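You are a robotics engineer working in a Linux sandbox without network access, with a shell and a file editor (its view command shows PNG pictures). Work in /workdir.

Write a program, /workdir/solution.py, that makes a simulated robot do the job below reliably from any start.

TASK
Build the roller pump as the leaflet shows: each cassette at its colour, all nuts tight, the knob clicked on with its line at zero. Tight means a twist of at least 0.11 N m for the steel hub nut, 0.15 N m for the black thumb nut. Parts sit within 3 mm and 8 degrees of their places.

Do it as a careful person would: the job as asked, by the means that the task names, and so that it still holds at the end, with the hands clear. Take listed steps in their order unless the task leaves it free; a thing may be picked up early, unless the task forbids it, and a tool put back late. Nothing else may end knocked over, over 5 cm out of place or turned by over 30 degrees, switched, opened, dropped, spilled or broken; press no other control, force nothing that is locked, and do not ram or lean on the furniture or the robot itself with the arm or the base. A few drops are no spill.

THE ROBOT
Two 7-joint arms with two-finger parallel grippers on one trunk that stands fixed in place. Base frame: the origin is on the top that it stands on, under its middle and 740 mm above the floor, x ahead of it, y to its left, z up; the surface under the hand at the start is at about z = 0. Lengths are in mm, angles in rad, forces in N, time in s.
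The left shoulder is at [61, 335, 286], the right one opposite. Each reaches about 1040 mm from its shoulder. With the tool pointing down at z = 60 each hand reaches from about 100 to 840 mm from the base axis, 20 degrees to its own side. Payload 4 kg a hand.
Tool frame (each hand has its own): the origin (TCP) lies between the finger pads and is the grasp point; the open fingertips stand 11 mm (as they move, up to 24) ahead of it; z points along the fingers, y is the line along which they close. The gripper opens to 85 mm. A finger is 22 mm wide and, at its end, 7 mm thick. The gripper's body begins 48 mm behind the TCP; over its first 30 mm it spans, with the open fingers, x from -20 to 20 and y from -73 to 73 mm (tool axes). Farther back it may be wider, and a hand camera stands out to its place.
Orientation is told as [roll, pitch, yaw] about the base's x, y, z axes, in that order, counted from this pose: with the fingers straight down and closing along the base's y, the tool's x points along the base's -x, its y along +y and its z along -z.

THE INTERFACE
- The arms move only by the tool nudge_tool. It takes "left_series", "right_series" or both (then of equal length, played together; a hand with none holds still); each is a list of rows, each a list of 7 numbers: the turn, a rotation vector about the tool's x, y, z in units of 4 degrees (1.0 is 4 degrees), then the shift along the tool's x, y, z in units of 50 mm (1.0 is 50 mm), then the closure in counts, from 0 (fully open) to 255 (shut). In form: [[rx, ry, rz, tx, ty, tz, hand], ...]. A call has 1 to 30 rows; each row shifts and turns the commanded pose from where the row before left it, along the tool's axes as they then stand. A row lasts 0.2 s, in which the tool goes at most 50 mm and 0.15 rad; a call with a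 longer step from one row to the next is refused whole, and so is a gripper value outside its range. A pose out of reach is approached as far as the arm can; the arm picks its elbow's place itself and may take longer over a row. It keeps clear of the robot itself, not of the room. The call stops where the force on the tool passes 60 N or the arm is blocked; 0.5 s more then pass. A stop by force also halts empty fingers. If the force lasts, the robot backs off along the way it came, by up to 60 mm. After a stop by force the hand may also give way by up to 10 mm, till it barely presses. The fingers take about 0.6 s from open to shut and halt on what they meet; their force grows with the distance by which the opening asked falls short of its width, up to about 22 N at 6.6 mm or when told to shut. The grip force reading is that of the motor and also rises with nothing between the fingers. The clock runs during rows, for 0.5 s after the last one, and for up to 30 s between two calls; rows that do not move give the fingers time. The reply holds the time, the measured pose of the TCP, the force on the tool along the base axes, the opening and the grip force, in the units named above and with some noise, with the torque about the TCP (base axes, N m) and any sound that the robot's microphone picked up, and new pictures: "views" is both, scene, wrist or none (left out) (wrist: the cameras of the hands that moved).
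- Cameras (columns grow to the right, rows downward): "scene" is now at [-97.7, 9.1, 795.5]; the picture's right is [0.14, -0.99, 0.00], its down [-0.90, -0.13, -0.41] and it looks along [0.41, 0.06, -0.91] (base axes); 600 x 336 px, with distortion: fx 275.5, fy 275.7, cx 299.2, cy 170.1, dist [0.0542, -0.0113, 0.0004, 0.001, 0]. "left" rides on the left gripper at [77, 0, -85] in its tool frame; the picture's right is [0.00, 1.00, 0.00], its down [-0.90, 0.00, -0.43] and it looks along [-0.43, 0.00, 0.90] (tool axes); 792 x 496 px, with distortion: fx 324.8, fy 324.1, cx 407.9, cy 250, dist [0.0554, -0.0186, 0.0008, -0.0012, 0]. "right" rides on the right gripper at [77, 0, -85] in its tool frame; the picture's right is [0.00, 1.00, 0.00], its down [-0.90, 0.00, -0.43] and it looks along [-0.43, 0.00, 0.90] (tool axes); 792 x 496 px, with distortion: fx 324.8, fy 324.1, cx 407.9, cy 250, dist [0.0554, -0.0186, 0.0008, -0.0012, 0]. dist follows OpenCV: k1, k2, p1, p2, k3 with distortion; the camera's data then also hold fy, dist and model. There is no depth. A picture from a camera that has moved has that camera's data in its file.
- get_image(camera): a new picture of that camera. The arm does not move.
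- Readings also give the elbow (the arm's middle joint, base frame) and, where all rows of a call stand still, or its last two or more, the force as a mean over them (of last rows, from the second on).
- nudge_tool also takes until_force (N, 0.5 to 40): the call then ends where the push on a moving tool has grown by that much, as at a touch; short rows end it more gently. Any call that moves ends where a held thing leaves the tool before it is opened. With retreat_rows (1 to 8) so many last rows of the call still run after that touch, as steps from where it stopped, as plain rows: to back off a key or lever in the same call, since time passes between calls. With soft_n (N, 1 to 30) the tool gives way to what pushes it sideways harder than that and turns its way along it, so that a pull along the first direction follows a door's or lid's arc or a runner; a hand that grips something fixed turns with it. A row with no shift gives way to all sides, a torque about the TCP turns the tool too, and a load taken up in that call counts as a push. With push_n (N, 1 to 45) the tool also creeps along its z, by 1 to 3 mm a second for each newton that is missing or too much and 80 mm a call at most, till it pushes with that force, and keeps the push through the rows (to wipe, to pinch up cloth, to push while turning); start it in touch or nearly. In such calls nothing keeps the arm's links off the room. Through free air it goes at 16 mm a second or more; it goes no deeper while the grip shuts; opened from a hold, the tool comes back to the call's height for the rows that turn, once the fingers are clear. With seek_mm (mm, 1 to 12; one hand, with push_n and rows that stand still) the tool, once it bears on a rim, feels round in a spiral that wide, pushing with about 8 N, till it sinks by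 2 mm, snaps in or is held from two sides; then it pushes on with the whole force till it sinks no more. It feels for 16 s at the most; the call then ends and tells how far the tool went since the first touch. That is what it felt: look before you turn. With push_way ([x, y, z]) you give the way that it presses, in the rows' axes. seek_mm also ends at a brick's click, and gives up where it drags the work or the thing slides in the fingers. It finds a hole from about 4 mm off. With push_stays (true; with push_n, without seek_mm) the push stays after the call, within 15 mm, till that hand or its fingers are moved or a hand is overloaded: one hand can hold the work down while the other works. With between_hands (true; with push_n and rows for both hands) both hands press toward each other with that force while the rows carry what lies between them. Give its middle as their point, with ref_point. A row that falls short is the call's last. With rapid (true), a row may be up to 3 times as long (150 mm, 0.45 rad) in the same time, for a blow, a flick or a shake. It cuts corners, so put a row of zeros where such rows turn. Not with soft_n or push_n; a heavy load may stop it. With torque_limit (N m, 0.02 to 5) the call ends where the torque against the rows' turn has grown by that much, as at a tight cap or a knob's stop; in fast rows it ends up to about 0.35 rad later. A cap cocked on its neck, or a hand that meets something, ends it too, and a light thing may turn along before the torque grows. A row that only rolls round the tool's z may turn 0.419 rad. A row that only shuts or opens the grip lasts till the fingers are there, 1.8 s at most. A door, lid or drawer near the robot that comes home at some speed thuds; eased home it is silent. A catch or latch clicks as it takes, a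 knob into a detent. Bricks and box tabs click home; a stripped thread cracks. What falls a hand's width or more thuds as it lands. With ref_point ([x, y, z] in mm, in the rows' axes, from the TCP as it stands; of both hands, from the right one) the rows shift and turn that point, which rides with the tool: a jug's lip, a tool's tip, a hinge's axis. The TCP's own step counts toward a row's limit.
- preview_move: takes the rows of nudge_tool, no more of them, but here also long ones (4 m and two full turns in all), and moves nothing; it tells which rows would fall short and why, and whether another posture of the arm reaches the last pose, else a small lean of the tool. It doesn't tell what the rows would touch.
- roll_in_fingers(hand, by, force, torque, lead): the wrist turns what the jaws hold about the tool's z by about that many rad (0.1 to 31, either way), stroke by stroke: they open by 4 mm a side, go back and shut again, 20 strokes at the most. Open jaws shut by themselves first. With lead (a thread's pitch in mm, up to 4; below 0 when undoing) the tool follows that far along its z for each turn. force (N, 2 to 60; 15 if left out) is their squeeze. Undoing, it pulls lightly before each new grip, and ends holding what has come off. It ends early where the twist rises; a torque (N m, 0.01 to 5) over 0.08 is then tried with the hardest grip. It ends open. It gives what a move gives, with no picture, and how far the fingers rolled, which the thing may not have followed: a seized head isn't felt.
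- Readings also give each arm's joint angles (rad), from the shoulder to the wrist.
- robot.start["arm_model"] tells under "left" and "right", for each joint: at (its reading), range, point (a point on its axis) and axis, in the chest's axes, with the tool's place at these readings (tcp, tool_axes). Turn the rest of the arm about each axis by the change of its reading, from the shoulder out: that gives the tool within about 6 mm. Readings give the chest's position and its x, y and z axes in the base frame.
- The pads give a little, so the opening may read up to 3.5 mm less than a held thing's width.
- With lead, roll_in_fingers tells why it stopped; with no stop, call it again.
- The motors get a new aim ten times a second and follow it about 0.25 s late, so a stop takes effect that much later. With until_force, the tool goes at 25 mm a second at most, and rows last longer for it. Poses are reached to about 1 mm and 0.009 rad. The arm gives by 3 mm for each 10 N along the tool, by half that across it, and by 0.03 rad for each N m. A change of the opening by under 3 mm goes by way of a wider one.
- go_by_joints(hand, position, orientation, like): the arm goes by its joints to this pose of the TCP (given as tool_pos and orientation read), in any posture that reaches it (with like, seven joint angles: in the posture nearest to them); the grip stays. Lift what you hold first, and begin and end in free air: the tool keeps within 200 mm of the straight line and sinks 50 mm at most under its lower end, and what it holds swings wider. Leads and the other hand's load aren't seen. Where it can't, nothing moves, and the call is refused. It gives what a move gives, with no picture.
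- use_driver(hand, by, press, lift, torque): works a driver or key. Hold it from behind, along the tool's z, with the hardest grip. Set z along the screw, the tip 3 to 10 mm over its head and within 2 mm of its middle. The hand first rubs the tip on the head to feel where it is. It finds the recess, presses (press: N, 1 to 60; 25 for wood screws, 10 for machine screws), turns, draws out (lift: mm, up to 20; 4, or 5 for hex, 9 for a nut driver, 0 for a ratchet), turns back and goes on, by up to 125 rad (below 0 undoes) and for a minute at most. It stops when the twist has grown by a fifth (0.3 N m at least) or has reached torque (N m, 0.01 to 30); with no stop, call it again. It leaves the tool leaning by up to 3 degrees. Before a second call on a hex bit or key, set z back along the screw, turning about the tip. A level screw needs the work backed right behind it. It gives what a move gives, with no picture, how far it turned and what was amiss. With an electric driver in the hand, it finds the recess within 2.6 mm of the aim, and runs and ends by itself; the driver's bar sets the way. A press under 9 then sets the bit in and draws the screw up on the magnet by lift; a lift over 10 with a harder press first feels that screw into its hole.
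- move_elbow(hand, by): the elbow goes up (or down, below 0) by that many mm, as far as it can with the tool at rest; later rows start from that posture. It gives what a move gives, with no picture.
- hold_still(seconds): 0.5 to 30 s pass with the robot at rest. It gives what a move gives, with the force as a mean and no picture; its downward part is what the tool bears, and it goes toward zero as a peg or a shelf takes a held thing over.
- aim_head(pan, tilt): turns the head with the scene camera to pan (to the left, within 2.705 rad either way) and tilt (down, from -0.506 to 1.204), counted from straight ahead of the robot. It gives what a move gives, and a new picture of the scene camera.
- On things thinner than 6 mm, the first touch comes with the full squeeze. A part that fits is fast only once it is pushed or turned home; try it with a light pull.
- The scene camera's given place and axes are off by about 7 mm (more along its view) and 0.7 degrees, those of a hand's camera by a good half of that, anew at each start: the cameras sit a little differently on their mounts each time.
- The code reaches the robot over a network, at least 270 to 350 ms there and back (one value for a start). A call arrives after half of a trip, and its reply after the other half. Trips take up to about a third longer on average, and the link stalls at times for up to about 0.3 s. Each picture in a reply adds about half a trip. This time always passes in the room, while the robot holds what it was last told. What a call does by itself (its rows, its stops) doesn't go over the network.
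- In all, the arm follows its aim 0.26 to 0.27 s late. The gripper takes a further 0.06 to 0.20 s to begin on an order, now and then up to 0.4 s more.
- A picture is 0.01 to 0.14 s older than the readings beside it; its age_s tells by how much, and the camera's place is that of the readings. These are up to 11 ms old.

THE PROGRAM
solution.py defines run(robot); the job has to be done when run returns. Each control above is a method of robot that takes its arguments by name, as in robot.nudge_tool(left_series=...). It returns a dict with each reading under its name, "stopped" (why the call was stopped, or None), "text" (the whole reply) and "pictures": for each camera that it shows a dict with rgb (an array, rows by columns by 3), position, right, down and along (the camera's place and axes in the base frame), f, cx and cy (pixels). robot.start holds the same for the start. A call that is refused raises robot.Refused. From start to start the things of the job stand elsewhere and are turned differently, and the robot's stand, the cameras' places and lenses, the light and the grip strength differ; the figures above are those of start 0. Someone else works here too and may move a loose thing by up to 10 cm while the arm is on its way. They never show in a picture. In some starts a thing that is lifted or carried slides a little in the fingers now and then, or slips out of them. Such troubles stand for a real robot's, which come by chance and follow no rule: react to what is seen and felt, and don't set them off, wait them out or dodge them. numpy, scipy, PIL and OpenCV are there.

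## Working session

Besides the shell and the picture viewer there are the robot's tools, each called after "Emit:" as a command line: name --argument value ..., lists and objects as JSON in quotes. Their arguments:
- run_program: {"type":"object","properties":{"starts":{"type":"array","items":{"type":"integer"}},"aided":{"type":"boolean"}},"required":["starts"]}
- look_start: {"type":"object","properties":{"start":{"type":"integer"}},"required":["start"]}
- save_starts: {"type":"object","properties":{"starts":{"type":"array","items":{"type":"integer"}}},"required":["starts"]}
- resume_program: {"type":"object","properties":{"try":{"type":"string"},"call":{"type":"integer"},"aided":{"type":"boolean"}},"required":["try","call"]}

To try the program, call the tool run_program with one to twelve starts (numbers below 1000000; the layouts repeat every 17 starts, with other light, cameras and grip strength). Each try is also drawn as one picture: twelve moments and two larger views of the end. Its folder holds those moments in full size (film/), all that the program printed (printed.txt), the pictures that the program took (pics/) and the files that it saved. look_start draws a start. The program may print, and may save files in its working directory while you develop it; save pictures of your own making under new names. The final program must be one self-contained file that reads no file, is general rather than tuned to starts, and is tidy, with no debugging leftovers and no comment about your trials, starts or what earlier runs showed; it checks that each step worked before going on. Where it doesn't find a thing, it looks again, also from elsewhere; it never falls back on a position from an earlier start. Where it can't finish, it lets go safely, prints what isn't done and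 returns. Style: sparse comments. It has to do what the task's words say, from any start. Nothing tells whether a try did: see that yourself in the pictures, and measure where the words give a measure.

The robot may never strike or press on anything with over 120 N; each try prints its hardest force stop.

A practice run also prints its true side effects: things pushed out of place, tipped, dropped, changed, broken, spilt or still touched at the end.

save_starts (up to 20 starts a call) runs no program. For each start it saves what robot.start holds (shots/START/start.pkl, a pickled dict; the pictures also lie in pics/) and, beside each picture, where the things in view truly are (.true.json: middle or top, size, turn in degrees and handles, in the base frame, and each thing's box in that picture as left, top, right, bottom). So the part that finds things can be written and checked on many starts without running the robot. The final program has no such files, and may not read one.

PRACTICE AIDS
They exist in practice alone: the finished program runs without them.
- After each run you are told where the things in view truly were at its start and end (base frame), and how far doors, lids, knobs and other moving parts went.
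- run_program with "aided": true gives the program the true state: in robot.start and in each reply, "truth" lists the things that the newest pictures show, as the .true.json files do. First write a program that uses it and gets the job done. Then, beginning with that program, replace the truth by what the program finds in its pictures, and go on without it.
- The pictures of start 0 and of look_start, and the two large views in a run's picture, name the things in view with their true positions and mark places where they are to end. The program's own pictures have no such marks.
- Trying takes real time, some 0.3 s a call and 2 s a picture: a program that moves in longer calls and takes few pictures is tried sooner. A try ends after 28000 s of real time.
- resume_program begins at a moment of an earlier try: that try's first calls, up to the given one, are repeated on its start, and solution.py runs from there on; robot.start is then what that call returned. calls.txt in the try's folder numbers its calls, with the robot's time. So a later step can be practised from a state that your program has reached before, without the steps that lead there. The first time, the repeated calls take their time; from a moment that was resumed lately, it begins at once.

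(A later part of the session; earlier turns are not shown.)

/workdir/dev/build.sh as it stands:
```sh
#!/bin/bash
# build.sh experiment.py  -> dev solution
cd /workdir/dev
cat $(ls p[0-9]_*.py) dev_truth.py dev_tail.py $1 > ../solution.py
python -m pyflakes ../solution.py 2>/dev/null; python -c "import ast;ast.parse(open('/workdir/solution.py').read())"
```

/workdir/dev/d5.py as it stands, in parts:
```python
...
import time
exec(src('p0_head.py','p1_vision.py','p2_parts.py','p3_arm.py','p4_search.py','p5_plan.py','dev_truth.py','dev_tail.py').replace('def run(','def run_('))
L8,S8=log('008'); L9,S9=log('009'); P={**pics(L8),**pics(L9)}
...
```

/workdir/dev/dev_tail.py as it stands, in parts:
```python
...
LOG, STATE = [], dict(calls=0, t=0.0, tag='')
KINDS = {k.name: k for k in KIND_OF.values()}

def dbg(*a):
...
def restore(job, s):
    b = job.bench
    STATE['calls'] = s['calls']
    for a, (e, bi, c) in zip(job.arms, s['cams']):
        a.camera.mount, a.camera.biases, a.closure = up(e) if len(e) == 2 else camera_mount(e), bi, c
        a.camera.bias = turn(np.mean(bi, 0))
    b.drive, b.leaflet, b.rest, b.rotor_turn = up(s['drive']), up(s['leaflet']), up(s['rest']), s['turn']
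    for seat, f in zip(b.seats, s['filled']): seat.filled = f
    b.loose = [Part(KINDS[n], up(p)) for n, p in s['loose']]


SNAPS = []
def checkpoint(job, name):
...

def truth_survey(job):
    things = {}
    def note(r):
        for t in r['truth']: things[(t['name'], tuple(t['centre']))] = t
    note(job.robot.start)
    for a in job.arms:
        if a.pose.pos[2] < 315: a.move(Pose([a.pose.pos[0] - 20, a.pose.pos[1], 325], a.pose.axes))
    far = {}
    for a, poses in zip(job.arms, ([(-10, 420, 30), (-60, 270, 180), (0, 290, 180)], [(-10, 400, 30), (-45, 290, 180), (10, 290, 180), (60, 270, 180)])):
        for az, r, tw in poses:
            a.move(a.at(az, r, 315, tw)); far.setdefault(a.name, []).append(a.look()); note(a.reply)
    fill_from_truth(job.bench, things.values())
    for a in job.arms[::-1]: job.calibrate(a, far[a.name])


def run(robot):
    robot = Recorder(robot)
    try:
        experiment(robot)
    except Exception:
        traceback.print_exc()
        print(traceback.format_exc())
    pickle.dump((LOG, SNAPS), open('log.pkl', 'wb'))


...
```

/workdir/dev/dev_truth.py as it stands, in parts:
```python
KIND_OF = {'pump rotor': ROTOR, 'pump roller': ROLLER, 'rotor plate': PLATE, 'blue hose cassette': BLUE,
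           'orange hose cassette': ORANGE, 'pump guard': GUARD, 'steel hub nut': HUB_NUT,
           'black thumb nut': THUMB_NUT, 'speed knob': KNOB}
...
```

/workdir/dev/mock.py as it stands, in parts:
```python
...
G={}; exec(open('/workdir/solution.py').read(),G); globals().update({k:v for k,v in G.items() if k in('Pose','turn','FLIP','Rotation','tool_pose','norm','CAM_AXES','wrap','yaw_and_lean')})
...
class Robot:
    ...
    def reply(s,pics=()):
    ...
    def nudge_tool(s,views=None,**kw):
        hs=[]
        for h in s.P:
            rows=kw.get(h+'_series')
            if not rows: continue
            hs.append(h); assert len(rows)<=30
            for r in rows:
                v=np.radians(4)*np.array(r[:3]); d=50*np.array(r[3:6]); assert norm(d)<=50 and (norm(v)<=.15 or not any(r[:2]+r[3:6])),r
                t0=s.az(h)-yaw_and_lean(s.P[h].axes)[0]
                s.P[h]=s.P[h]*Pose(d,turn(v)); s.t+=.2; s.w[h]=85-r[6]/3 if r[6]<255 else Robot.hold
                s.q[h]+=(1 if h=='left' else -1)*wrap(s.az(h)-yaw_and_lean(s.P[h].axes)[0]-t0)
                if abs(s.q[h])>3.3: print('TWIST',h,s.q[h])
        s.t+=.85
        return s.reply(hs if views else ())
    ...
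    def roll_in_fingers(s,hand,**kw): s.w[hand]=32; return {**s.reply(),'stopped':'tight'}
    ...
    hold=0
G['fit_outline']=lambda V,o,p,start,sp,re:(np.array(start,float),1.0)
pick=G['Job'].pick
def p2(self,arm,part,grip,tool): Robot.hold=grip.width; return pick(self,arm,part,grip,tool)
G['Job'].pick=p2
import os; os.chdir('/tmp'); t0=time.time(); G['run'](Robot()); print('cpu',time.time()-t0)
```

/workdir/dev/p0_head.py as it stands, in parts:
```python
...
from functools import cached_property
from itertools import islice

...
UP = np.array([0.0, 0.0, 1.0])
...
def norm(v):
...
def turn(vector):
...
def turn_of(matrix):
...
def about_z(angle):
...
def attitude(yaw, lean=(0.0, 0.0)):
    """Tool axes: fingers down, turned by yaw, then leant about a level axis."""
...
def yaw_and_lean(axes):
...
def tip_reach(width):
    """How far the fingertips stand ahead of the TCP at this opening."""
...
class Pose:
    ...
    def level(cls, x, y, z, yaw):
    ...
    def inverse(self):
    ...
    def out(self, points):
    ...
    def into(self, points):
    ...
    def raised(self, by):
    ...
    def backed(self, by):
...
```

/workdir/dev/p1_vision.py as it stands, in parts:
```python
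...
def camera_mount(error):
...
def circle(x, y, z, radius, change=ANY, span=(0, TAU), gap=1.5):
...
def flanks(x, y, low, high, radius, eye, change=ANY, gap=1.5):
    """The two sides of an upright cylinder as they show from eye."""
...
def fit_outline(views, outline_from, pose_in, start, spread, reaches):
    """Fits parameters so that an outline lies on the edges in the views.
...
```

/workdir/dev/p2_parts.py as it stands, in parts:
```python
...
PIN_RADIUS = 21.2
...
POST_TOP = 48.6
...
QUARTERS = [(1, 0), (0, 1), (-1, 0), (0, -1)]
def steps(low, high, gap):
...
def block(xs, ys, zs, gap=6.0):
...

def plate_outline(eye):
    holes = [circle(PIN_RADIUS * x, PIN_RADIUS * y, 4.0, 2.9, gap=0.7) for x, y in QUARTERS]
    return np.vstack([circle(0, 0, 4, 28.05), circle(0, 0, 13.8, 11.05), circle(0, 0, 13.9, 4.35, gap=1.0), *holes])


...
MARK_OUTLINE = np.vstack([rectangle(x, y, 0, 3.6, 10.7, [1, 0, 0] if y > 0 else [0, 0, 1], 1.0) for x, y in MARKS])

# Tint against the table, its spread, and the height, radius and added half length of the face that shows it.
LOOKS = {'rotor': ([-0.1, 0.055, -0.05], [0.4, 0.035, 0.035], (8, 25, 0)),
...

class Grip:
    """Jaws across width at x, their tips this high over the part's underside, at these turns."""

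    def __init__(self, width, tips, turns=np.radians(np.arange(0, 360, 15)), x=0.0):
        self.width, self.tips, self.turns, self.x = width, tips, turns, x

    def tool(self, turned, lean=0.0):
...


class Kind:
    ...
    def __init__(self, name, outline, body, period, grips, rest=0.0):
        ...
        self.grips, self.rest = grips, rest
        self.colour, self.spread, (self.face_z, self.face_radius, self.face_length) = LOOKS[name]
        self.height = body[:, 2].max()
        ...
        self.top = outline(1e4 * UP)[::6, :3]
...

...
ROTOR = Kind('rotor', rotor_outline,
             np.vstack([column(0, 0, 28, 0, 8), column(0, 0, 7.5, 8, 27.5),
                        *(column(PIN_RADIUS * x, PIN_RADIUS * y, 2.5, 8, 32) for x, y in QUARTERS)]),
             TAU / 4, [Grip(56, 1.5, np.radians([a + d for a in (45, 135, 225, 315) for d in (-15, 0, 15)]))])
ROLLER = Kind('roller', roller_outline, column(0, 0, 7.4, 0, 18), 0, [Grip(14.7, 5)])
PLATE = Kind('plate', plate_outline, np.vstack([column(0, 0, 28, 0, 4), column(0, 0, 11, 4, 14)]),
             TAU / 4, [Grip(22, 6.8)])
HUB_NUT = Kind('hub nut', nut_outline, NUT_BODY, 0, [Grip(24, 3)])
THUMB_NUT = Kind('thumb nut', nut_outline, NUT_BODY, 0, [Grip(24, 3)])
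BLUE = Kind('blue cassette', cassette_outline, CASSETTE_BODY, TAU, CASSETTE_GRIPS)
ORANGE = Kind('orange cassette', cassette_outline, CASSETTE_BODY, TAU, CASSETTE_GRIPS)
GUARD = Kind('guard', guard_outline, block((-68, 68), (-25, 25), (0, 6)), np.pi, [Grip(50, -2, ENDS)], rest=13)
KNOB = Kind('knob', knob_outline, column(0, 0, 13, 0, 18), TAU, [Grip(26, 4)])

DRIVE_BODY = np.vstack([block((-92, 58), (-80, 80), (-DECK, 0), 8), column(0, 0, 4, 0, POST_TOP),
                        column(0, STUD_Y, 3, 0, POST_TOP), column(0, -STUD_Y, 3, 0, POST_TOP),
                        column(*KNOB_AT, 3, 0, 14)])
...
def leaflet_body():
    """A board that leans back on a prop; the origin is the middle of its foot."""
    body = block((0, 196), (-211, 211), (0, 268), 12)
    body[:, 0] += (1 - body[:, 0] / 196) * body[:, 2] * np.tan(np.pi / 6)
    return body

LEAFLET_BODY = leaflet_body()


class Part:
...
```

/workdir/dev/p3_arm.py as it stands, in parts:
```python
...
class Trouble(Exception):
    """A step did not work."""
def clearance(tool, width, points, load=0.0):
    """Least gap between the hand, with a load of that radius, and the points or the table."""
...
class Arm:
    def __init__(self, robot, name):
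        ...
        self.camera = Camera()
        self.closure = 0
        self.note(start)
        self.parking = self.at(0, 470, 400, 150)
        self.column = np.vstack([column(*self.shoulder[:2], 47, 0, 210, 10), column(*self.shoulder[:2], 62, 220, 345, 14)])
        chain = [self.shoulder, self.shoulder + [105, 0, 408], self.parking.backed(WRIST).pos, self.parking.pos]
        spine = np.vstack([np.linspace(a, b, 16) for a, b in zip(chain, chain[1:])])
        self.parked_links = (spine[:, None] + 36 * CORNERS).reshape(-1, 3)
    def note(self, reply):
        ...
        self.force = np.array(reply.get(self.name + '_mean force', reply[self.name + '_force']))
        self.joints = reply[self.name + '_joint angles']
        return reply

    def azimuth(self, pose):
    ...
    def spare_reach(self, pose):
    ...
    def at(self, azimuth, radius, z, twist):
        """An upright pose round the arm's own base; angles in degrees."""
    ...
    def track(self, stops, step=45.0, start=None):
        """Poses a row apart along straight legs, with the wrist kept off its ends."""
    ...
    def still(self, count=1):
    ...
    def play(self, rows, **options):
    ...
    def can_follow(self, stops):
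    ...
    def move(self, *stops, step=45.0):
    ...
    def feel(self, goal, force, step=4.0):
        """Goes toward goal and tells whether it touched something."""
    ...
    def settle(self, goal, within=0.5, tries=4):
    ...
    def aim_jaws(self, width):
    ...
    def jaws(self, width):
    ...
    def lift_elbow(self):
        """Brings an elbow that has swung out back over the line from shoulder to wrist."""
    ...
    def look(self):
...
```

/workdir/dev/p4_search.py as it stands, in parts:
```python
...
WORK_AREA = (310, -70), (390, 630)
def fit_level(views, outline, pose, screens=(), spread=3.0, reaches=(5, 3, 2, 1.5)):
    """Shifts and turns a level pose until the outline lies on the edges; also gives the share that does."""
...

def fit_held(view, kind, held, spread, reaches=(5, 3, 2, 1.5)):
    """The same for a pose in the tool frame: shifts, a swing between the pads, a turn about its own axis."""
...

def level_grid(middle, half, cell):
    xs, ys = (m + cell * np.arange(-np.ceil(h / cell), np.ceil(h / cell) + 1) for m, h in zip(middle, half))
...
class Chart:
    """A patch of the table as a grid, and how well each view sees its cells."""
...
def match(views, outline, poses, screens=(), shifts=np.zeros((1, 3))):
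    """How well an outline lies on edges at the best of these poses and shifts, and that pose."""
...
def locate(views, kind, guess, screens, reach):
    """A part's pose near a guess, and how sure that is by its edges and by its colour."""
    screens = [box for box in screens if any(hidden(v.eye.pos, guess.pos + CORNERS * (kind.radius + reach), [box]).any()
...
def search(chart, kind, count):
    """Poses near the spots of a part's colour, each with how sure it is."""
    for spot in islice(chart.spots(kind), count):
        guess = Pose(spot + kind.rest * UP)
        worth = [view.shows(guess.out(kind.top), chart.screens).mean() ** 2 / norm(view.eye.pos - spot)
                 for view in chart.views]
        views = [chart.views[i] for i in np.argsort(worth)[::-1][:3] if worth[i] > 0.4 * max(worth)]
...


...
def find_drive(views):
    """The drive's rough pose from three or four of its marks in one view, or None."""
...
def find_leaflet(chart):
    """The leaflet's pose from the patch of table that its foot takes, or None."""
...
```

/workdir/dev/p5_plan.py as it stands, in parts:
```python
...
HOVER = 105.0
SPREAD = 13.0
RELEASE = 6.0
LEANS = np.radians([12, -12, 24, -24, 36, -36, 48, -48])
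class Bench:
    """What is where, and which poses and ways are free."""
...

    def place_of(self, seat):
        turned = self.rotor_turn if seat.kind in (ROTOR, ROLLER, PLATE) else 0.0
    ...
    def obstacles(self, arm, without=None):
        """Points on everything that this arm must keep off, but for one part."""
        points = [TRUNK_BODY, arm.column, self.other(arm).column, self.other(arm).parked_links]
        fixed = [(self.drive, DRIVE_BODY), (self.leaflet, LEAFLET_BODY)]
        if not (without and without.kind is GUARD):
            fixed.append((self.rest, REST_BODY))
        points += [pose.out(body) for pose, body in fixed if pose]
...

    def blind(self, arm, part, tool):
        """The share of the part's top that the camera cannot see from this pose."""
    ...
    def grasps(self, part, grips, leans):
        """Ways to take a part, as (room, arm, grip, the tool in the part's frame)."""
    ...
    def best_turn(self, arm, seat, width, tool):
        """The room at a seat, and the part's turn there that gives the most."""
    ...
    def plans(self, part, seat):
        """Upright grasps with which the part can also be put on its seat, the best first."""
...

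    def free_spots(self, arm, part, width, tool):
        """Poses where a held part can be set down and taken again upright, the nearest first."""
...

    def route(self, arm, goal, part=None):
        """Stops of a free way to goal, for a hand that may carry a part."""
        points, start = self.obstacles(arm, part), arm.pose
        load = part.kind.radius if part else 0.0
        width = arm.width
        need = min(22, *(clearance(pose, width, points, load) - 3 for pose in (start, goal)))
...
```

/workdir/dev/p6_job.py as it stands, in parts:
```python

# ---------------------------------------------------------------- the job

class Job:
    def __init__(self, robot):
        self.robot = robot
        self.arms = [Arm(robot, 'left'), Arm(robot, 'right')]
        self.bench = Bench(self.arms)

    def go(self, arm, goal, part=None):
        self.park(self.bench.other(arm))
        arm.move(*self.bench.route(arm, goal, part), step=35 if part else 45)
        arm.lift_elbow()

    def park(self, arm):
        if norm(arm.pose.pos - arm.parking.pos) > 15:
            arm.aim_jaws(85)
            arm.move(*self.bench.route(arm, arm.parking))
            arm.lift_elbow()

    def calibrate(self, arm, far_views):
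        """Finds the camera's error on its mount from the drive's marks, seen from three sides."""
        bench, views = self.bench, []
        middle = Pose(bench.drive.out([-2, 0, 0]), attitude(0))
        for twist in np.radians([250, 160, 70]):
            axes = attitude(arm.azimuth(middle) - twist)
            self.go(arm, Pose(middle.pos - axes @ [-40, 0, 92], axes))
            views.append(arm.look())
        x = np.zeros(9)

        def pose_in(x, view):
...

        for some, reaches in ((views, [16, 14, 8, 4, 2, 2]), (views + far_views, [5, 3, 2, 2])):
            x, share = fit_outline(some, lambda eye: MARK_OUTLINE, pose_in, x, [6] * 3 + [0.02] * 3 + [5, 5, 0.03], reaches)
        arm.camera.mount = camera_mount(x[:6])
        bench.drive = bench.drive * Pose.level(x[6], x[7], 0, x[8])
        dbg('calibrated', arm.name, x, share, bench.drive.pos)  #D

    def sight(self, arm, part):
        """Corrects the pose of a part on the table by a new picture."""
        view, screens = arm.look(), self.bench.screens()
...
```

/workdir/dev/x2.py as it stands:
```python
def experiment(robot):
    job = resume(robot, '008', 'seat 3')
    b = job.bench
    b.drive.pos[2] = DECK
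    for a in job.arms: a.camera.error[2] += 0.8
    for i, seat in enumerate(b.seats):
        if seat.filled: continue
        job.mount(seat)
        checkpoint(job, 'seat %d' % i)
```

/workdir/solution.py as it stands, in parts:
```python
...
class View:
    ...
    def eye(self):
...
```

```bash
cd /workdir/dev && cp p6_job.py old_p6_job.txt && python - <<'E'
s=open('p2_parts.py').read()
i=s.index('# Tint against'); j=s.index('class Grip')
s=s[:i]+'''# Tint against the table; its spread; height, radius and added half length of the face that shows it;
# the least match of the outline that counts as the part.
LOOKS = {'blue cassette': ([-0.45, -0.3, 0.44], [0.35, 0.2, 0.17], (30, 24, 0), 0.52),
         'orange cassette': ([-0.4, 0.58, -0.6], [0.35, 0.18, 0.24], (30, 24, 0), 0.52),
         'plate': ([-1.0, 1.1, -0.2], [0.45, 0.35, 0.15], (4, 25, 0), 0.45),
         'guard': ([-0.36, -0.025, 0.0], [0.18, 0.035, 0.03], (6, 25, 45), 0.45),
         'rotor': ([-0.1, 0.055, -0.05], [0.4, 0.035, 0.035], (8, 25, 0), 0.27),
         'knob': ([-0.67, -0.26, -0.27], [0.25, 0.1, 0.1], (18, 11, 0), 0.42),
         'thumb nut': ([-0.9, 0.04, -0.03], [0.25, 0.07, 0.07], (14, 11, 0), 0.48),
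         'roller': ([0.2, 0.065, -0.07], [0.18, 0.04, 0.04], (16, 6.5, 0), 0.42),
         'hub nut': ([0.0, 0.06, -0.06], [0.4, 0.035, 0.035], (14, 11, 0), 0.36)}


'''+s[j:]
s=s.replace("self.face_length) = LOOKS[name]","self.face_length), self.sure = LOOKS[name]")
s=s.replace('''
DRIVE_BODY =''','''KINDS = [BLUE, ORANGE, PLATE, GUARD, ROTOR, KNOB, THUMB_NUT, ROLLER, HUB_NUT]

DRIVE_BODY =''')
s=s.replace('''    body = block((0, 196), (-211, 211), (0, 268), 12)
''','''    body = block((-3, 196), (-216, 216), (0, 268), 12)
''')
s=s.replace('''LEAFLET_BODY = leaflet_body()
''','''LEAFLET_BODY = leaflet_body()
UNSEEN_BODY = block((100, 700), (-600, 600), (265, 265), 30)
''')
open('p2_parts.py','w').write(s)

s=open('p3_arm.py').read()
s=s.replace("        self.closure = 0\n","        self.closure, self.load = 0, None\n")
open('p3_arm.py','w').write(s)

s=open('p4_search.py').read()
s=s.replace('''def level_grid(''','''class Load:
    """A part between the fingers, and its pose in the tool frame."""
    FREE = [3, 1, 3, 0.1, 0.05]

    def __init__(self, part, view):
        self.kind, self.width = part.kind, view.width
        self.pose = fit_held(view, self.kind, view.tool.inverse() * part.pose, [1.5, 1.5, 0.1, 0.002, 0.05])[0]
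        self.shown, share = fit_held(view, self.kind, self.pose, self.FREE)
        dbg('held', self.pose.pos, self.shown.pos - self.pose.pos, share)  #D

    def follow(self, view):
        """Takes account of a slide in the fingers; tells whether there was one."""
        now, share = fit_held(view, self.kind, self.shown, self.FREE)
        if share < 0.9:
            swings = [Pose(self.shown.pos + [0, 0, z], turn([0, swing, 0]) @ self.shown.axes)
                      for z in range(-6, 13, 3) for swing in np.radians(range(-24, 25, 6))]
            shifts = np.arange(-12, 12.1, 0.5)[:, None] * view.tool.axes[:, 0]
            guess = match([view], self.kind.outline, [view.tool * pose for pose in swings], (), shifts)[1]
            other, better = fit_held(view, self.kind, view.tool.inverse() * guess, self.FREE)
            if better > share + 0.08:
                now, share = other, better
        slide = now * self.shown.inverse()
        dbg('in hand', now.pos - self.shown.pos, np.degrees(turn_of(slide.axes)), share)  #D
        if share < 0.45:
            raise Trouble(f'the {self.kind.name} does not show well in the fingers')
        if norm(now.pos - self.shown.pos) < 0.75 and norm(turn_of(slide.axes)) < 0.03:
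            return False
        self.pose, self.shown = slide * self.pose, now
        return True


def level_grid(''')
s=s.replace("def fit_held(view, kind, held, spread, reaches=(5, 3, 2, 1.5)):","def fit_held(view, kind, held, spread, reaches=(5, 3, 2, 1.5, 1.5)):")
s=s.replace('''    """A part's pose near a guess, and how sure that is by its edges and by its colour."""''','''    """A part's pose near a guess, how well its edges match, and how well its colour does."""''')
s=s.replace('''    """Poses near the spots of a part's colour, each with how sure it is."""
    for spot in islice(chart.spots(kind), count):
        guess = Pose(spot + kind.rest * UP)
''','''    """Poses of the parts of a kind that show at the best spots of their colour."""
    for spot in islice(chart.spots(kind), count):
        guess = Pose(spot + kind.rest * UP)
''')
s=s.replace('''        yield locate(views, kind, guess, chart.screens, 0.6 * kind.face_radius)
''','''        if views:
            pose, edges, colour = locate(views, kind, guess, chart.screens, 0.6 * kind.face_radius)
            dbg('  spot', kind.name, pose.pos, np.degrees(pose.yaw), edges, colour)  #D
            if edges > kind.sure and colour > 0.3:
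                yield pose
''')
open('p4_search.py','w').write(s)

s=open('p5_plan.py').read()
s=s.replace('''        fixed = [(self.drive, DRIVE_BODY), (self.leaflet, LEAFLET_BODY)]
        if not (without and without.kind is GUARD):
''','''        fixed = [(self.drive, DRIVE_BODY), (self.leaflet, LEAFLET_BODY) if self.leaflet else (Pose([0, 0, 0]), UNSEEN_BODY)]
        if not (without and without.kind is GUARD):
''')
s=s.replace('''    def place_of(self, seat):''','''    def missing(self, kind):
        """How many parts of a kind are neither on the drive nor known on the table."""
        return sum(s.kind is kind and not s.filled for s in self.seats) - sum(p.kind is kind for p in self.loose)

    def take_stock(self, views):
        """Adds the missing parts that the views show; tells whether all are known now."""
        chart = Chart(views, self.screens(), *WORK_AREA)
        for kind in filter(self.missing, KINDS):
            for pose in search(chart, kind, 14):
                if all(np.linalg.norm(p.pose.out(p.kind.body)[:, :2] - pose.pos[:2], axis=1).min() > 6 for p in self.loose):
                    self.loose.append(Part(kind, pose))
                    if kind is GUARD and not self.rest:
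                        self.rest = pose.raised(-GUARD.rest)
                if not self.missing(kind):
                    break
        return not any(map(self.missing, KINDS))

    def place_of(self, seat):''')
s=s.replace('''    def route(self, arm, goal, part=None):
        """Stops of a free way to goal, for a hand that may carry a part."""
        points, start = self.obstacles(arm, part), arm.pose
        load = part.kind.radius if part else 0.0
''','''    def route(self, arm, goal):
        """Stops of a free way to goal."""
        points, start = self.obstacles(arm), arm.pose
        load = arm.load.kind.radius if arm.load else 0.0
''')
i=s.index('    def free_spots'); j=s.index('    def route')
s=s[:i]+'''    def free_spot(self, arm, part, width, tool):
        """The nearest pose where a part held so can be set down and taken again upright, or None."""
        points = self.obstacles(arm, part)
        low = points[points[:, 2] < 200, :2]
        spots = [np.array([x, y + self.drive.pos[1]]) for x in range(150, 500, 25) for y in range(-450, 451, 25)]
        for spot in sorted(spots, key=lambda s: norm(s - part.pose.pos[:2])):
            if np.linalg.norm(low - spot, axis=1).min() < part.kind.radius + 45:
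                continue
            if not 275 < min(norm(spot - a.shoulder[:2]) for a in self.arms) < 600:
                continue
            for turned in np.radians([0, 30, -30, 60, -60, 90, -90, 135, -135, 180]):
                pose = Pose.level(*spot, 0, part.pose.yaw + turned)
                if self.room(arm, pose * tool, width, SPREAD, points) > 7:
                    return pose
        return None

'''+s[j:]
open('p5_plan.py','w').write(s)

open('p6_job.py','w').write('''

# ---------------------------------------------------------------- the job

# Places to look from, for the left and the right hand: azimuth, radius and twist.
LOOKOUTS = ([(-10, 420, 30), (-60, 270, 180), (0, 290, 180)],
            [(-10, 400, 30), (-45, 290, 180), (10, 290, 180), (60, 270, 180)])
MORE_LOOKOUTS = ([(-40, 330, 100), (-40, 330, 260), (-80, 230, 110), (35, 300, 180)],
                 [(40, 330, 260), (40, 330, 100), (80, 230, 250), (-30, 330, 260), (-80, 280, 180)])
TRIES = 8


class Job:
    def __init__(self, robot):
        self.robot = robot
        self.arms = [Arm(robot, 'left'), Arm(robot, 'right')]
        self.bench = Bench(self.arms)
        self.last_arm, self.last_view = self.arms[0], None

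    def build(self):
        self.persist(self.survey)
        checkpoint(self, 'surveyed')  #D
        for step in self.bench.steps:
            while not all(seat.filled for seat in step):
                self.persist(lambda: self.mount(step))
                checkpoint(self, 'seat %d' % (sum(s.filled for s in self.bench.seats) - 1))  #D

    def persist(self, action):
        for left in reversed(range(TRIES)):
            try:
                return action()
            except (Trouble, self.robot.Refused) as trouble:
                print(f'Trouble: {trouble}')
                report(self)  #D
                self.recover()
                if not left:
                    raise

    def recover(self):
        """Gets the hand that worked last clear of things, and sets down what it still holds."""
        arm = self.last_arm
        arm.play(arm.still(2))
        if arm.load and arm.width < 5:
            arm.load = None
        if not arm.load:
            arm.jaws(arm.width + RELEASE)
        rise = max(0.0, 150 - arm.pose.pos[2], 60 * (arm.pose.pos[2] < 190))
        if rise:
            arm.play(arm.rows(arm.track([arm.pose.raised(rise) if arm.load else arm.pose.backed(rise)], 20)))
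        if arm.load:
            try:
                self.set_down(arm)
            except Trouble as trouble:
                print(f'Trouble: {trouble}')
                arm.load = None if arm.width < 5 else arm.load

    # Moving and looking

    def go(self, arm, goal):
        self.park(self.bench.other(arm))
        self.last_arm = arm
        arm.move(*self.bench.route(arm, goal), step=35 if arm.load else 45)
        arm.lift_elbow()

    def park(self, arm):
        if norm(arm.pose.pos - arm.parking.pos) > 15:
            self.last_arm = arm
            arm.aim_jaws(85)
            arm.move(*self.bench.route(arm, arm.parking))
            arm.lift_elbow()

    def can_reach(self, arm, goal):
        self.park(self.bench.other(arm))
        try:
            return arm.can_follow([*self.bench.route(arm, goal.backed(HOVER)), goal])
        except Trouble:
            return False

    def lookouts(self, table):
        return [(arm, arm.at(azimuth, radius, 315, twist))
                for arm, rows in zip(self.arms, table) for azimuth, radius, twist in rows]

    def look_from(self, places):
        for arm, pose in places:
            try:
                arm.aim_jaws(85)
                self.go(arm, pose)
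            except Trouble as trouble:
                print(f'Trouble: {trouble}')
                continue
            yield arm.look()

    def survey(self):
        bench = self.bench
        for arm in self.arms:
            if arm.pose.pos[2] < 315:
                arm.move(arm.pose.raised(325 - arm.pose.pos[2]))
        views = list(self.look_from(self.lookouts(LOOKOUTS)))
        for view in chain(views[-1:], self.look_from(self.lookouts(MORE_LOOKOUTS))):
            views += [view] * (view not in views)
            bench.leaflet, bench.drive = None, find_drive(views)
            bench.leaflet = bench.drive and find_leaflet(Chart(views, bench.screens(), *WORK_AREA))
            if bench.leaflet:
                break
        else:
            raise Trouble('the drive or the leaflet is not in sight')
        for arm in self.arms[::-1]:
            views += self.calibrate(arm, [view for view in views if view.camera is arm.camera])
        rough, bench.leaflet = bench.leaflet, None
        bench.leaflet = find_leaflet(Chart(views, bench.screens(), *WORK_AREA)) or rough
        if not bench.take_stock(views):
            self.look_again(views, self.lookouts(MORE_LOOKOUTS))

    def calibrate(self, arm, far_views):
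        """Finds the camera's error on its mount from the drive's marks, seen from three sides."""
        bench, views = self.bench, []
        middle = Pose(bench.drive.out([-2, 0, 0]), attitude(0))
        for twist in np.radians([250, 160, 70]):
            axes = attitude(arm.azimuth(middle) - twist)
            self.go(arm, Pose(middle.pos - axes @ [-40, 0, 92], axes))
            views.append(arm.look())

        def pose_in(x, view):
            return (view.tool * camera_mount(x[:6])).inverse() * bench.drive * Pose.level(x[6], x[7], 0, x[8])

        x, spread = np.zeros(9), [6] * 3 + [0.02] * 3 + [5, 5, 0.03]
        for some, reaches in ((views, [24, 16, 14, 8, 4, 2, 2]), (views + far_views, [5, 3, 2, 2])):
            x, share = fit_outline(some, lambda eye: MARK_OUTLINE, pose_in, x, spread, reaches)
            dbg('calibrated', arm.name, x, share)  #D
            if share < 0.5:
                raise Trouble(f'the {arm.name} camera does not show the drive where it was')
        arm.camera.mount = camera_mount(x[:6])
        bench.drive = bench.drive * Pose.level(x[6], x[7], 0, x[8])
        return views

    def look_again(self, views, places):
        for view in self.look_from(places):
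            views.append(view)
            if self.bench.take_stock(views):
                return

    def find_missing(self):
        """Looks for lost parts, first round the place where the hand lost them."""
        bench, arm = self.bench, self.last_arm
        views = [arm.look()]
        if bench.take_stock(views):
            return
        below = Pose([*arm.pose.pos[:2], 240], attitude(0))
        near = [Pose(below.pos, attitude(arm.azimuth(below) - twist)) for twist in np.radians([180, 270, 90])]
        near = [pose * Pose([20, 0, 0]) for pose in near]
        points = bench.obstacles(arm)
        places = [(arm, pose) for pose in near if arm.spare_reach(pose) > 0 and clearance(pose, 85, points) > 20]
        for table in (LOOKOUTS, MORE_LOOKOUTS):
            places += sorted(self.lookouts(table), key=lambda place: place[0] is not arm)
        self.look_again(views, places)

    # Taking and setting down

    def sight(self, arm, part, close):
        """Corrects the pose of a part on the table by a new picture."""
        view, screens, kind = arm.look(), self.bench.screens(), part.kind
        if self.bench.blind(arm, part, view.tool) > 0.5:
            return
        if close:
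            pose, share = fit_level([view], kind.outline, part.pose, screens)
            there = share > 0.5
            dbg('close', pose.pos - part.pose.pos, np.degrees(pose.yaw - part.pose.yaw), share)  #D
        else:
            pose, edges, colour = locate([view], kind, part.pose, screens, 6)
            there = edges > 0.85 * kind.sure and colour > 0.1
            dbg('sight', pose.pos - part.pose.pos, np.degrees(pose.yaw - part.pose.yaw), edges, colour)  #D
        if not there:
            self.bench.loose.remove(part)
            raise Trouble(f'the {kind.name} is not where it was')
        change, part.pose = part.pose.inverse() * pose, pose
        if norm(change.pos) > 5 or abs(change.yaw) > 0.2:
            raise Trouble(f'the {kind.name} has been moved')

    def pick(self, arm, part, grip, tool):
        kind = part.kind
        arm.aim_jaws(grip.width + SPREAD)
        self.go(arm, (part.pose * tool).backed(HOVER))
        self.sight(arm, part, close=False)
        arm.move((part.pose * tool).backed((kind.height - grip.tips + 9) / -tool.axes[2, 2]))
        self.sight(arm, part, close=True)
        goal = part.pose * tool
        if arm.feel(goal, 6, step=5):
            raise Trouble(f'the fingers met something at the {kind.name}')
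        arm.settle(goal, 0.8, 2)
        arm.jaws(0)
        view = arm.look()
        dbg('shut', arm.width, arm.pose.into(goal.pos), arm.force)  #D
        if abs(arm.width - grip.width) > 3.5:
            arm.jaws(grip.width + SPREAD)
            raise Trouble(f'the {kind.name} was not gripped')
        arm.load = Load(part, view)
        self.bench.loose.remove(part)
        arm.move(arm.pose.raised(12), arm.pose.raised(12).backed(HOVER - 12), step=25)

    def set_down(self, arm):
        load = arm.load
        part = Part(load.kind, arm.pose * load.pose)
        spot = self.bench.free_spot(arm, part, load.width, load.pose.inverse())
        if not spot:
            raise Trouble(f'no free place for the {load.kind.name}')
        self.go(arm, (spot * load.pose.inverse()).raised(15).backed(60))
        arm.move((spot * load.pose.inverse()).raised(25))
        try:
            load.follow(arm.look())
        except Trouble as trouble:
            print(f'Trouble: {trouble}')
        goal = spot * load.pose.inverse()
        arm.move(goal.raised(10))
        arm.feel(goal.raised(-6), 3, step=2)
        dbg('set down', spot.pos, arm.pose.pos - goal.pos, arm.force)  #D
        part.pose = Pose.level(*(arm.pose * load.pose).pos[:2], 0, spot.yaw)
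        arm.jaws(load.width + SPREAD)
        arm.load = None
        self.bench.loose.append(part)
        arm.move(arm.pose.backed(HOVER))

    def bring_out(self, part):
        """Takes a part with a leaning hand and sets it down where an upright one can take it."""
        def cost(way):
            room, arm, grip, tool = way
            return (6 * norm(yaw_and_lean(tool.axes)[1]) - room + 3 * (grip is not part.kind.grips[0])
                    + norm(part.pose.pos - arm.shoulder) / 150)

        for _, arm, grip, tool in sorted(self.bench.grasps(part, part.kind.grips, [0.0, *LEANS]), key=cost)[:25]:
            if self.bench.free_spot(arm, part, grip.width, tool) and self.can_reach(arm, part.pose * tool):
                dbg('bring out', part.kind.name, part.pose.pos, arm.name, _, grip.width, np.degrees(yaw_and_lean((part.pose * tool).axes)[1]), np.degrees(arm.twist(part.pose * tool)))  #D
                self.pick(arm, part, grip, tool)
                self.set_down(arm)
                return True
        return False

    def fetch(self, step):
        """Takes a part for one of a step's open seats; gives the hand and the seat."""
        bench = self.bench
        seats = {seat.kind: seat for seat in step[::-1] if not seat.filled}
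        if any(map(bench.missing, KINDS)):
            self.find_missing()
        for _ in range(3):
            parts = [part for part in bench.loose if part.kind in seats]
            if not parts:
                raise Trouble(f'no {next(iter(seats)).name} is in sight')
            options = [(plan, part) for part in parts for plan in bench.plans(part, seats[part.kind])[:3]]
            for (_, arm, grip, tool), part in sorted(options, key=lambda option: -option[0][0]):
                if self.can_reach(arm, part.pose * tool):
                    dbg('plan', part.kind.name, part.pose.pos, arm.name, _, np.degrees(arm.twist(part.pose * tool)))  #D
                    self.pick(arm, part, grip, tool)
                    return arm, seats[part.kind]
            beside = [p for p in bench.loose if p not in parts and norm(p.pose.pos - parts[0].pose.pos) < 100]
            if not any(map(self.bring_out, parts + beside)):
                break
        raise Trouble(f'no hand can take the {parts[0].kind.name}')

    # Fitting

    def find_seats(self, view):
        """Corrects the poses of the drive and its rotor by a picture."""
        bench = self.bench
        pose, share = fit_level([view], lambda eye: MARK_OUTLINE, bench.drive, bench.mounted_screens(), 1.5)
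        dbg('drive', (bench.drive.inverse() * pose).pos, np.degrees(pose.yaw), share)  #D
        if share > 0.3:
            bench.drive = pose
        rotor, rollers, plate = bench.steps[:3]
        if rotor[0].filled and not plate[0].filled:
            place = bench.place_of(rotor[0])
            turned, share = fit_outline([view], lambda eye: filled_rotor_outline(eye, [s.filled for s in rollers]),
                                        lambda x, v: v.eye.inverse() * place * Pose.level(x[0], x[1], 0, x[2]),
                                        np.zeros(3), [0.7, 0.7, 0.05], (4, 3, 2, 1.5))
            dbg('rotor', turned[:2], np.degrees(bench.rotor_turn + turned[2]), share)  #D
            if share > 0.4:
                bench.rotor_turn += turned[2]

    def seat_goal(self, arm, seat):
        """The tool's pose with its load on the seat."""
        bench, tool = self.bench, arm.load.pose.inverse()
        room, turned = bench.best_turn(arm, seat, arm.load.width, tool)
        if room < -1.5:
            raise Trouble(f'the {seat.kind.name} cannot be fitted as it is held')
        return lambda: bench.place_of(seat) * Pose.level(0, 0, 0, turned) * arm.load.pose.inverse()

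    def line_up(self, arm, seat, goal):
        """Brings the load to rest just over its post."""
        for _ in range(4):
            arm.move(goal().raised(seat.entry + 12))
            arm.move(goal().raised(seat.entry + 3))
            arm.settle(goal().raised(seat.entry + 3))
            if not arm.load.follow(arm.look()):
                return
            arm.move(arm.pose.raised(10))
        raise Trouble(f'the {seat.kind.name} keeps sliding in the fingers')

    def push_home(self, arm, seat, goal):
        """Lowers the load over its post; tells whether it came down on its seat."""
        def over():
            return arm.pose.pos[2] - goal.pos[2]

        if not arm.feel(goal.raised(3), 6, step=3):
            arm.feel(goal.raised(-4), 4, step=1)
        dbg('felt', arm.pose.pos - goal.pos, arm.force)  #D
        for options in ({}, {'seek_mm': 3}, {'seek_mm': 3}):
            if over() < 1.5:
                break
            arm.play(arm.still(2 if options else 8), push_n=9, **options)
            dbg('pushed', options, arm.pose.pos - goal.pos, arm.force)  #D
        return over() < 1.5

    def screw_on(self, arm, seat, goal):
        """Starts a nut on its thread and turns it until the twist rises."""
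        arm.feel(goal.raised(seat.entry - 5), 4, step=1.5)
        dbg('felt', arm.pose.pos - goal.pos, arm.force)  #D
        post, start = self.bench.place_of(seat), arm.pose
        arm.play(arm.rows([post * Pose.level(0, 0, 0, -0.14 * k) * post.inverse() * start for k in range(1, 13)]), push_n=4)
        dbg('started', arm.pose.pos - goal.pos, arm.force)  #D
        height = (arm.pose * arm.load.pose).pos[2]
        self.release(arm)
        arm.settle(Pose([*post.pos[:2], height], about_z(yaw_and_lean(arm.pose.axes)[0])) * seat.kind.grips[0].tool(0), 0.6, 3)
        nominal = (post * seat.kind.grips[0].tool(0)).pos[2]
        for _ in range(ROLLS):
            arm.note(self.robot.roll_in_fingers(hand=arm.name, by=TURNS, force=15, torque=seat.torque, lead=1.0))
            arm.aim_jaws(arm.width)
            dbg('rolled', arm.pose.pos - post.pos, arm.pose.pos[2] - nominal, arm.force, arm.width)  #D
            if arm.reply['stopped']:
                break
        return QUICK or 'torque asked for' in (arm.reply['stopped'] or '')

    def release(self, arm):
        arm.jaws(arm.load.width + RELEASE + 2 * (arm.load.kind is not ROLLER))
        arm.load = None

    def mount(self, step):
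        bench = self.bench
        arm, seat = self.fetch(step)
        kind = seat.kind
        self.go(arm, self.seat_goal(arm, seat)().raised(max(seat.entry, POST_TOP - seat.pose.pos[2]) + 28))
        for _ in range(3):
            view = arm.look()
            arm.load.follow(view)
            self.find_seats(view)
            goal = self.seat_goal(arm, seat)
            self.line_up(arm, seat, goal)
            if (self.screw_on if seat.torque else self.push_home)(arm, seat, goal()) or not arm.load:
                break
            arm.move(goal().raised(seat.entry + 25), step=15)
        else:
            raise Trouble(f'the {kind.name} does not go on')
        if arm.load:
            arm.look()  #D
            self.release(arm)
        arm.move(arm.pose.raised(90))
        place = bench.place_of(seat)
        view = arm.look()
        pose, edges, _ = locate([view], kind, place, [], 3)
        dbg('seated', (place.inverse() * pose).pos, np.degrees((place.inverse() * pose).yaw), edges)  #D
        seat.filled = True
''')
s=open('p0_head.py').read()
s=s.replace('from itertools import islice','from itertools import chain, islice')
open('p0_head.py','w').write(s)
s=open('p3_arm.py').read()
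s=s.replace("chain = [self.shoulder,","joints = [self.shoulder,").replace("zip(chain, chain[1:])","zip(joints, joints[1:])")
open('p3_arm.py','w').write(s)
s=open('p2_parts.py').read()
s=s.replace('''def plate_outline(eye):''','''def filled_rotor_outline(eye, filled):
    """The rotor on its shaft, with rollers on some of its pins."""
    edges = [circle(0, 0, 27.5, 7.5, gap=1.2)]
    for (x, y), roller in zip(PIN_RADIUS * np.array(QUARTERS), filled):
        edges.append(flanks(x, y, 27.5 if roller else 11, 29.5, 2.42, eye, gap=0.7))
        if roller:
            edges.append(circle(x, y, 26.6, 7.4, gap=1.0))
    return np.vstack(edges)


def plate_outline(eye):''')
open('p2_parts.py','w').write(s)
s=open('p5_plan.py').read()
s=s.replace('''    def blind(self''','''    def mounted_screens(self):
        bounds = [(self.place_of(seat), seat.kind.body) for seat in self.seats if seat.filled and seat.kind is not GUARD]
        boxes = [(place, body[np.abs(body[:, 1]) <= 28]) for place, body in bounds]
        return [(place * Pose((body.min(0) + body.max(0)) / 2), np.ptp(body, axis=0) / 2) for place, body in boxes]

    def blind(self''')
open('p5_plan.py','w').write(s)
E
grep -n "truth" ../runs/009_start0/* -l; python - <<'E'
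import pickle,glob
L,S=pickle.load(open('/workdir/runs/009_start0/log.pkl','rb'))
for n,name,kw,r in L:
    if n in (359,369): 
        for t in r['truth']:
            if 'knob' in t['name']: print(t)
    if 364<=n<=372: print(n,name,{k:v for k,v in kw.items() if 'series' not in k},r['left_tool_pos'],r['left_force'],r['left_width'],r.get('heard'),r['stopped'])
E
```

```text
../runs/009_start0/log.pkl
../runs/009_start0/solution.py
{'name': 'speed knob', 'centre': [271.0, -47.0, 144.0], 'size': [26.0, 26.0, 18.0], 'yaw': -90.0, 'tilt': 0, 'foot_top_z': [135.0, 153.0]}
364 nudge_tool {} [273.3, -48.9, 105.5] [0.3, -0.2, 0.0] 25.9 None None
365 nudge_tool {} [273.0, -47.9, 104.6] [0.2, 0.4, 0.1] 25.9 None None
366 nudge_tool {'views': 'wrist'} [273.1, -47.9, 104.6] [-1.3, 0.1, -0.4] 25.9 None None
367 nudge_tool {'until_force': 4} [273.6, -48.4, 89.0] [-0.4, -1.2, -3.0] 25.9 snap stopped in row 7 (left hand): the force on the tool changed by as much as was asked; the commanded pose now lies on the row's line, as far along as the tool got
368 nudge_tool {'push_n': 20} [274.3, -48.4, 83.7] [-3.8, 5.7, 20.5] 25.9 None None
{'name': 'speed knob', 'centre': [274.0, -48.0, 70.0], 'size': [26.0, 26.0, 18.0], 'yaw': -90.0, 'tilt': 0, 'foot_top_z': [61.0, 79.0]}
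369 nudge_tool {'views': 'wrist'} [274.3, -48.4, 83.7] [-2.6, 5.8, 19.3] 25.9 None None
370 nudge_tool {} [274.6, -48.6, 84.7] [0.5, 0.4, -0.1] 31.9 pop None
371 nudge_tool {} [274.5, -46.0, 168.0] [0.1, 0.2, -1.0] 31.9 None None
372 nudge_tool {'views': 'wrist'} [274.4, -46.0, 168.0] [0.5, -0.4, 0.1] 31.9 None Nonegrep: ../runs/009_start0/film: Is a directory
grep: ../runs/009_start0/pics: Is a directory
```

```bash
cd /workdir/dev && df -h /workdir | tail -1 && python - <<'E'
s=open('p3_arm.py').read()
s=s.replace("        self.closure, self.load = 0, None\n","        self.closure, self.load, self.heard = 0, None, ''\n")
s=s.replace("""        self.joints = reply[self.name + '_joint angles']
""","""        self.joints = reply[self.name + '_joint angles']
        self.heard += f" {reply.get('heard') or ''}".rstrip()
""")
open('p3_arm.py','w').write(s)
s=open('p6_job.py').read()
s=s.replace('''    def release(self, arm):''','''    def click_on(self, arm, seat):
        """Presses on the knob with shut fingers unless it has been heard to catch."""
        def caught():
            return arm.heard.rfind('snap') > arm.heard.rfind('pop')

        top = self.bench.place_of(seat).pos + (KNOB.height + tip_reach(0)) * UP
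        for force in (8, 14, 20):
            if caught():
                break
            arm.jaws(0)
            arm.move(Pose(top + 8 * UP, attitude(yaw_and_lean(arm.pose.axes)[0])))
            arm.feel(arm.pose.raised(-20), force, step=1)
            dbg('pressed', arm.pose.pos - top, arm.force, arm.heard)  #D
            arm.move(arm.pose.raised(50))
        return caught()

    def release(self, arm):''')
s=s.replace('''        kind = seat.kind
        self.go(arm, self.seat_goal''','''        kind, arm.heard = seat.kind, ''
        self.go(arm, self.seat_goal''')
s=s.replace('''        place = bench.place_of(seat)
        view = arm.look()
''','''        if kind is KNOB:
            dbg('knob', self.click_on(arm, seat), arm.heard)  #D
        place = bench.place_of(seat)
        view = arm.look()
''')
open('p6_job.py','w').write(s)
s=open('dev_tail.py').read()
s=s.replace("KINDS = {k.name: k for k in KIND_OF.values()}","BY_NAME = {k.name: k for k in KINDS}\nQUICK, ROLLS, TURNS = False, 5, 12.5").replace("KINDS[n]","BY_NAME[n]")
i=s.index('def truth_survey'); j=s.index('def run(')
s=s[:i]+'''def report(job):
    arm = job.last_arm
    dbg('  at', arm.name, arm.pose.pos, np.degrees(yaw_and_lean(arm.pose.axes)[1]), arm.width, arm.force)


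'''+s[j:]
s=s.replace("    pickle.dump((LOG, SNAPS)","    print('cpu', time.process_time())\n    pickle.dump((LOG, SNAPS)")
open('dev_tail.py','w').write(s)
open('x3.py','w').write('''

def experiment(robot):
    global QUICK, ROLLS, TURNS
    QUICK, ROLLS, TURNS = True, 1, 4.0
    job = Job(robot)
    job.build()
    job.park(job.last_arm)
''')
s=open('mock.py').read()
i=s.index("G['fit_outline']"); 
s=s[:i]+'''G['fit_outline']=lambda V,o,p,start,sp,re:(np.array(start,float),1.0)
G['locate']=lambda V,k,g,sc,r:(g,1.0,1.0)
tb=G['Bench']([G['Arm'](Robot,'left'),G['Arm'](Robot,'right')]); G['fill_from_truth'](tb,T)
G['find_drive']=lambda V:tb.drive
G['find_leaflet']=lambda c:tb.leaflet
G['search']=lambda c,k,n:[p.pose for p in tb.loose if p.kind is k]
class C:
    def __init__(s,*a): pass
G['Chart']=C
pick=G['Job'].pick
def p2(self,arm,part,grip,tool): Robot.hold=grip.width; return pick(self,arm,part,grip,tool)
G['Job'].pick=p2
import os; os.chdir('/tmp'); t0=time.time(); G['LOG']=type('L',(list,),{'append':lambda s,x:None})(); G['pickle']=type('P',(),{'dump':staticmethod(lambda *a:None)}); G['run'](Robot()); print('cpu',time.time()-t0)
'''
s=s.replace("s.w[h]=85-r[6]/3 if r[6]<255 else Robot.hold","s.w[h]=85-r[6]/3 if r[6]<255 else Robot.hold")
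open('mock.py','w').write(s)
E
./build.sh x3.py; python mock.py 6 | grep -v "sight\|close\|held\|in hand\|drive\|rotor \[\|shut\|felt\|seated" | head -80
```

```text
/dev/vda        252G  2.1G   80G   3% /
[25 62] calibrated right [0. 0. 0. 0. 0. 0. 0. 0. 0.] 1.00
[25 62] calibrated right [0. 0. 0. 0. 0. 0. 0. 0. 0.] 1.00
[32 82] calibrated left [0. 0. 0. 0. 0. 0. 0. 0. 0.] 1.00
[32 82] calibrated left [0. 0. 0. 0. 0. 0. 0. 0. 0.] 1.00
[32 82] CHECKPOINT surveyed
[53 118] CHECKPOINT seat 0
[55 121] plan roller [264.  73.   0.] left 10.35 185.44
[74 150] CHECKPOINT seat 1
[75 150] plan roller [319.  60.   0.] left 9.73 174.81
[94 178] CHECKPOINT seat 2
[96 182] plan roller [121. 128.   0.] right 9.20 175.43
[115 212] CHECKPOINT seat 3
[117 214] plan roller [ 103. -128.    0.] left 9.27 181.35
[136 243] CHECKPOINT seat 4
[137 243] plan plate [191.   0.   0.] left 13.27 218.64
[156 270] CHECKPOINT seat 5
[157 270] plan hub nut [402. 117.   0.] left 14.03 178.09
[172 294] started [0.  0.  1.4] [0 0 0]
[174 295] rolled [ 0.    0.   28.28] 1.40 [0 0 0] 32
[176 297] CHECKPOINT seat 6
[178 303] bring out blue cassette [ 165.5  -346.72    0.  ] right 14.97 32 [18.   31.18] 188.26
[191 324] set down [ 150.   -599.95    0.  ] [ 0.  0. -6.] [0 0 0]
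[194 326] plan blue cassette [ 150.   -599.95    0.  ] right 14.79 228.88
[214 364] CHECKPOINT seat 7
[215 364] bring out orange cassette [   8.15 -441.28    0.  ] right 14.95 52 [ 16.34 -32.08] 194.59
[229 393] set down [ 150.   -599.95    0.  ] [ 0.  0. -6.] [0 0 0]
[232 396] plan orange cassette [ 150.   -599.95    0.  ] right 14.78 260.83
[252 431] CHECKPOINT seat 8
[253 431] plan guard [ 315. -323.   13.] right 9.32 252.60
[272 464] CHECKPOINT seat 9
[273 464] plan thumb nut [ 293. -453.    0.] right 13.43 182.18
[288 491] started [0.  0.  1.6] [0 0 0]
[290 492] rolled [ 0.    0.   28.48] 1.60 [0 0 0] 32
[292 494] CHECKPOINT seat 10
[293 494] plan thumb nut [ 239. -511.    0.] right 8.65 183.68
[308 519] started [0.  0.  1.6] [0 0 0]
[310 520] rolled [ 0.    0.   28.48] 1.60 [0 0 0] 32
[312 522] CHECKPOINT seat 11
[314 526] plan knob [430. 212.   0.] left 14.26 239.32
[335 562] pressed [  0.   0. -12.] [0 0 0] 
[339 570] pressed [  0.   0. -12.] [0 0 0] 
[343 579] pressed [  0.   0. -12.] [0 0 0] 
[344 580] knob False 
[345 581] CHECKPOINT seat 12
cpu 21.934953776
cpu 20.509573936462402
```

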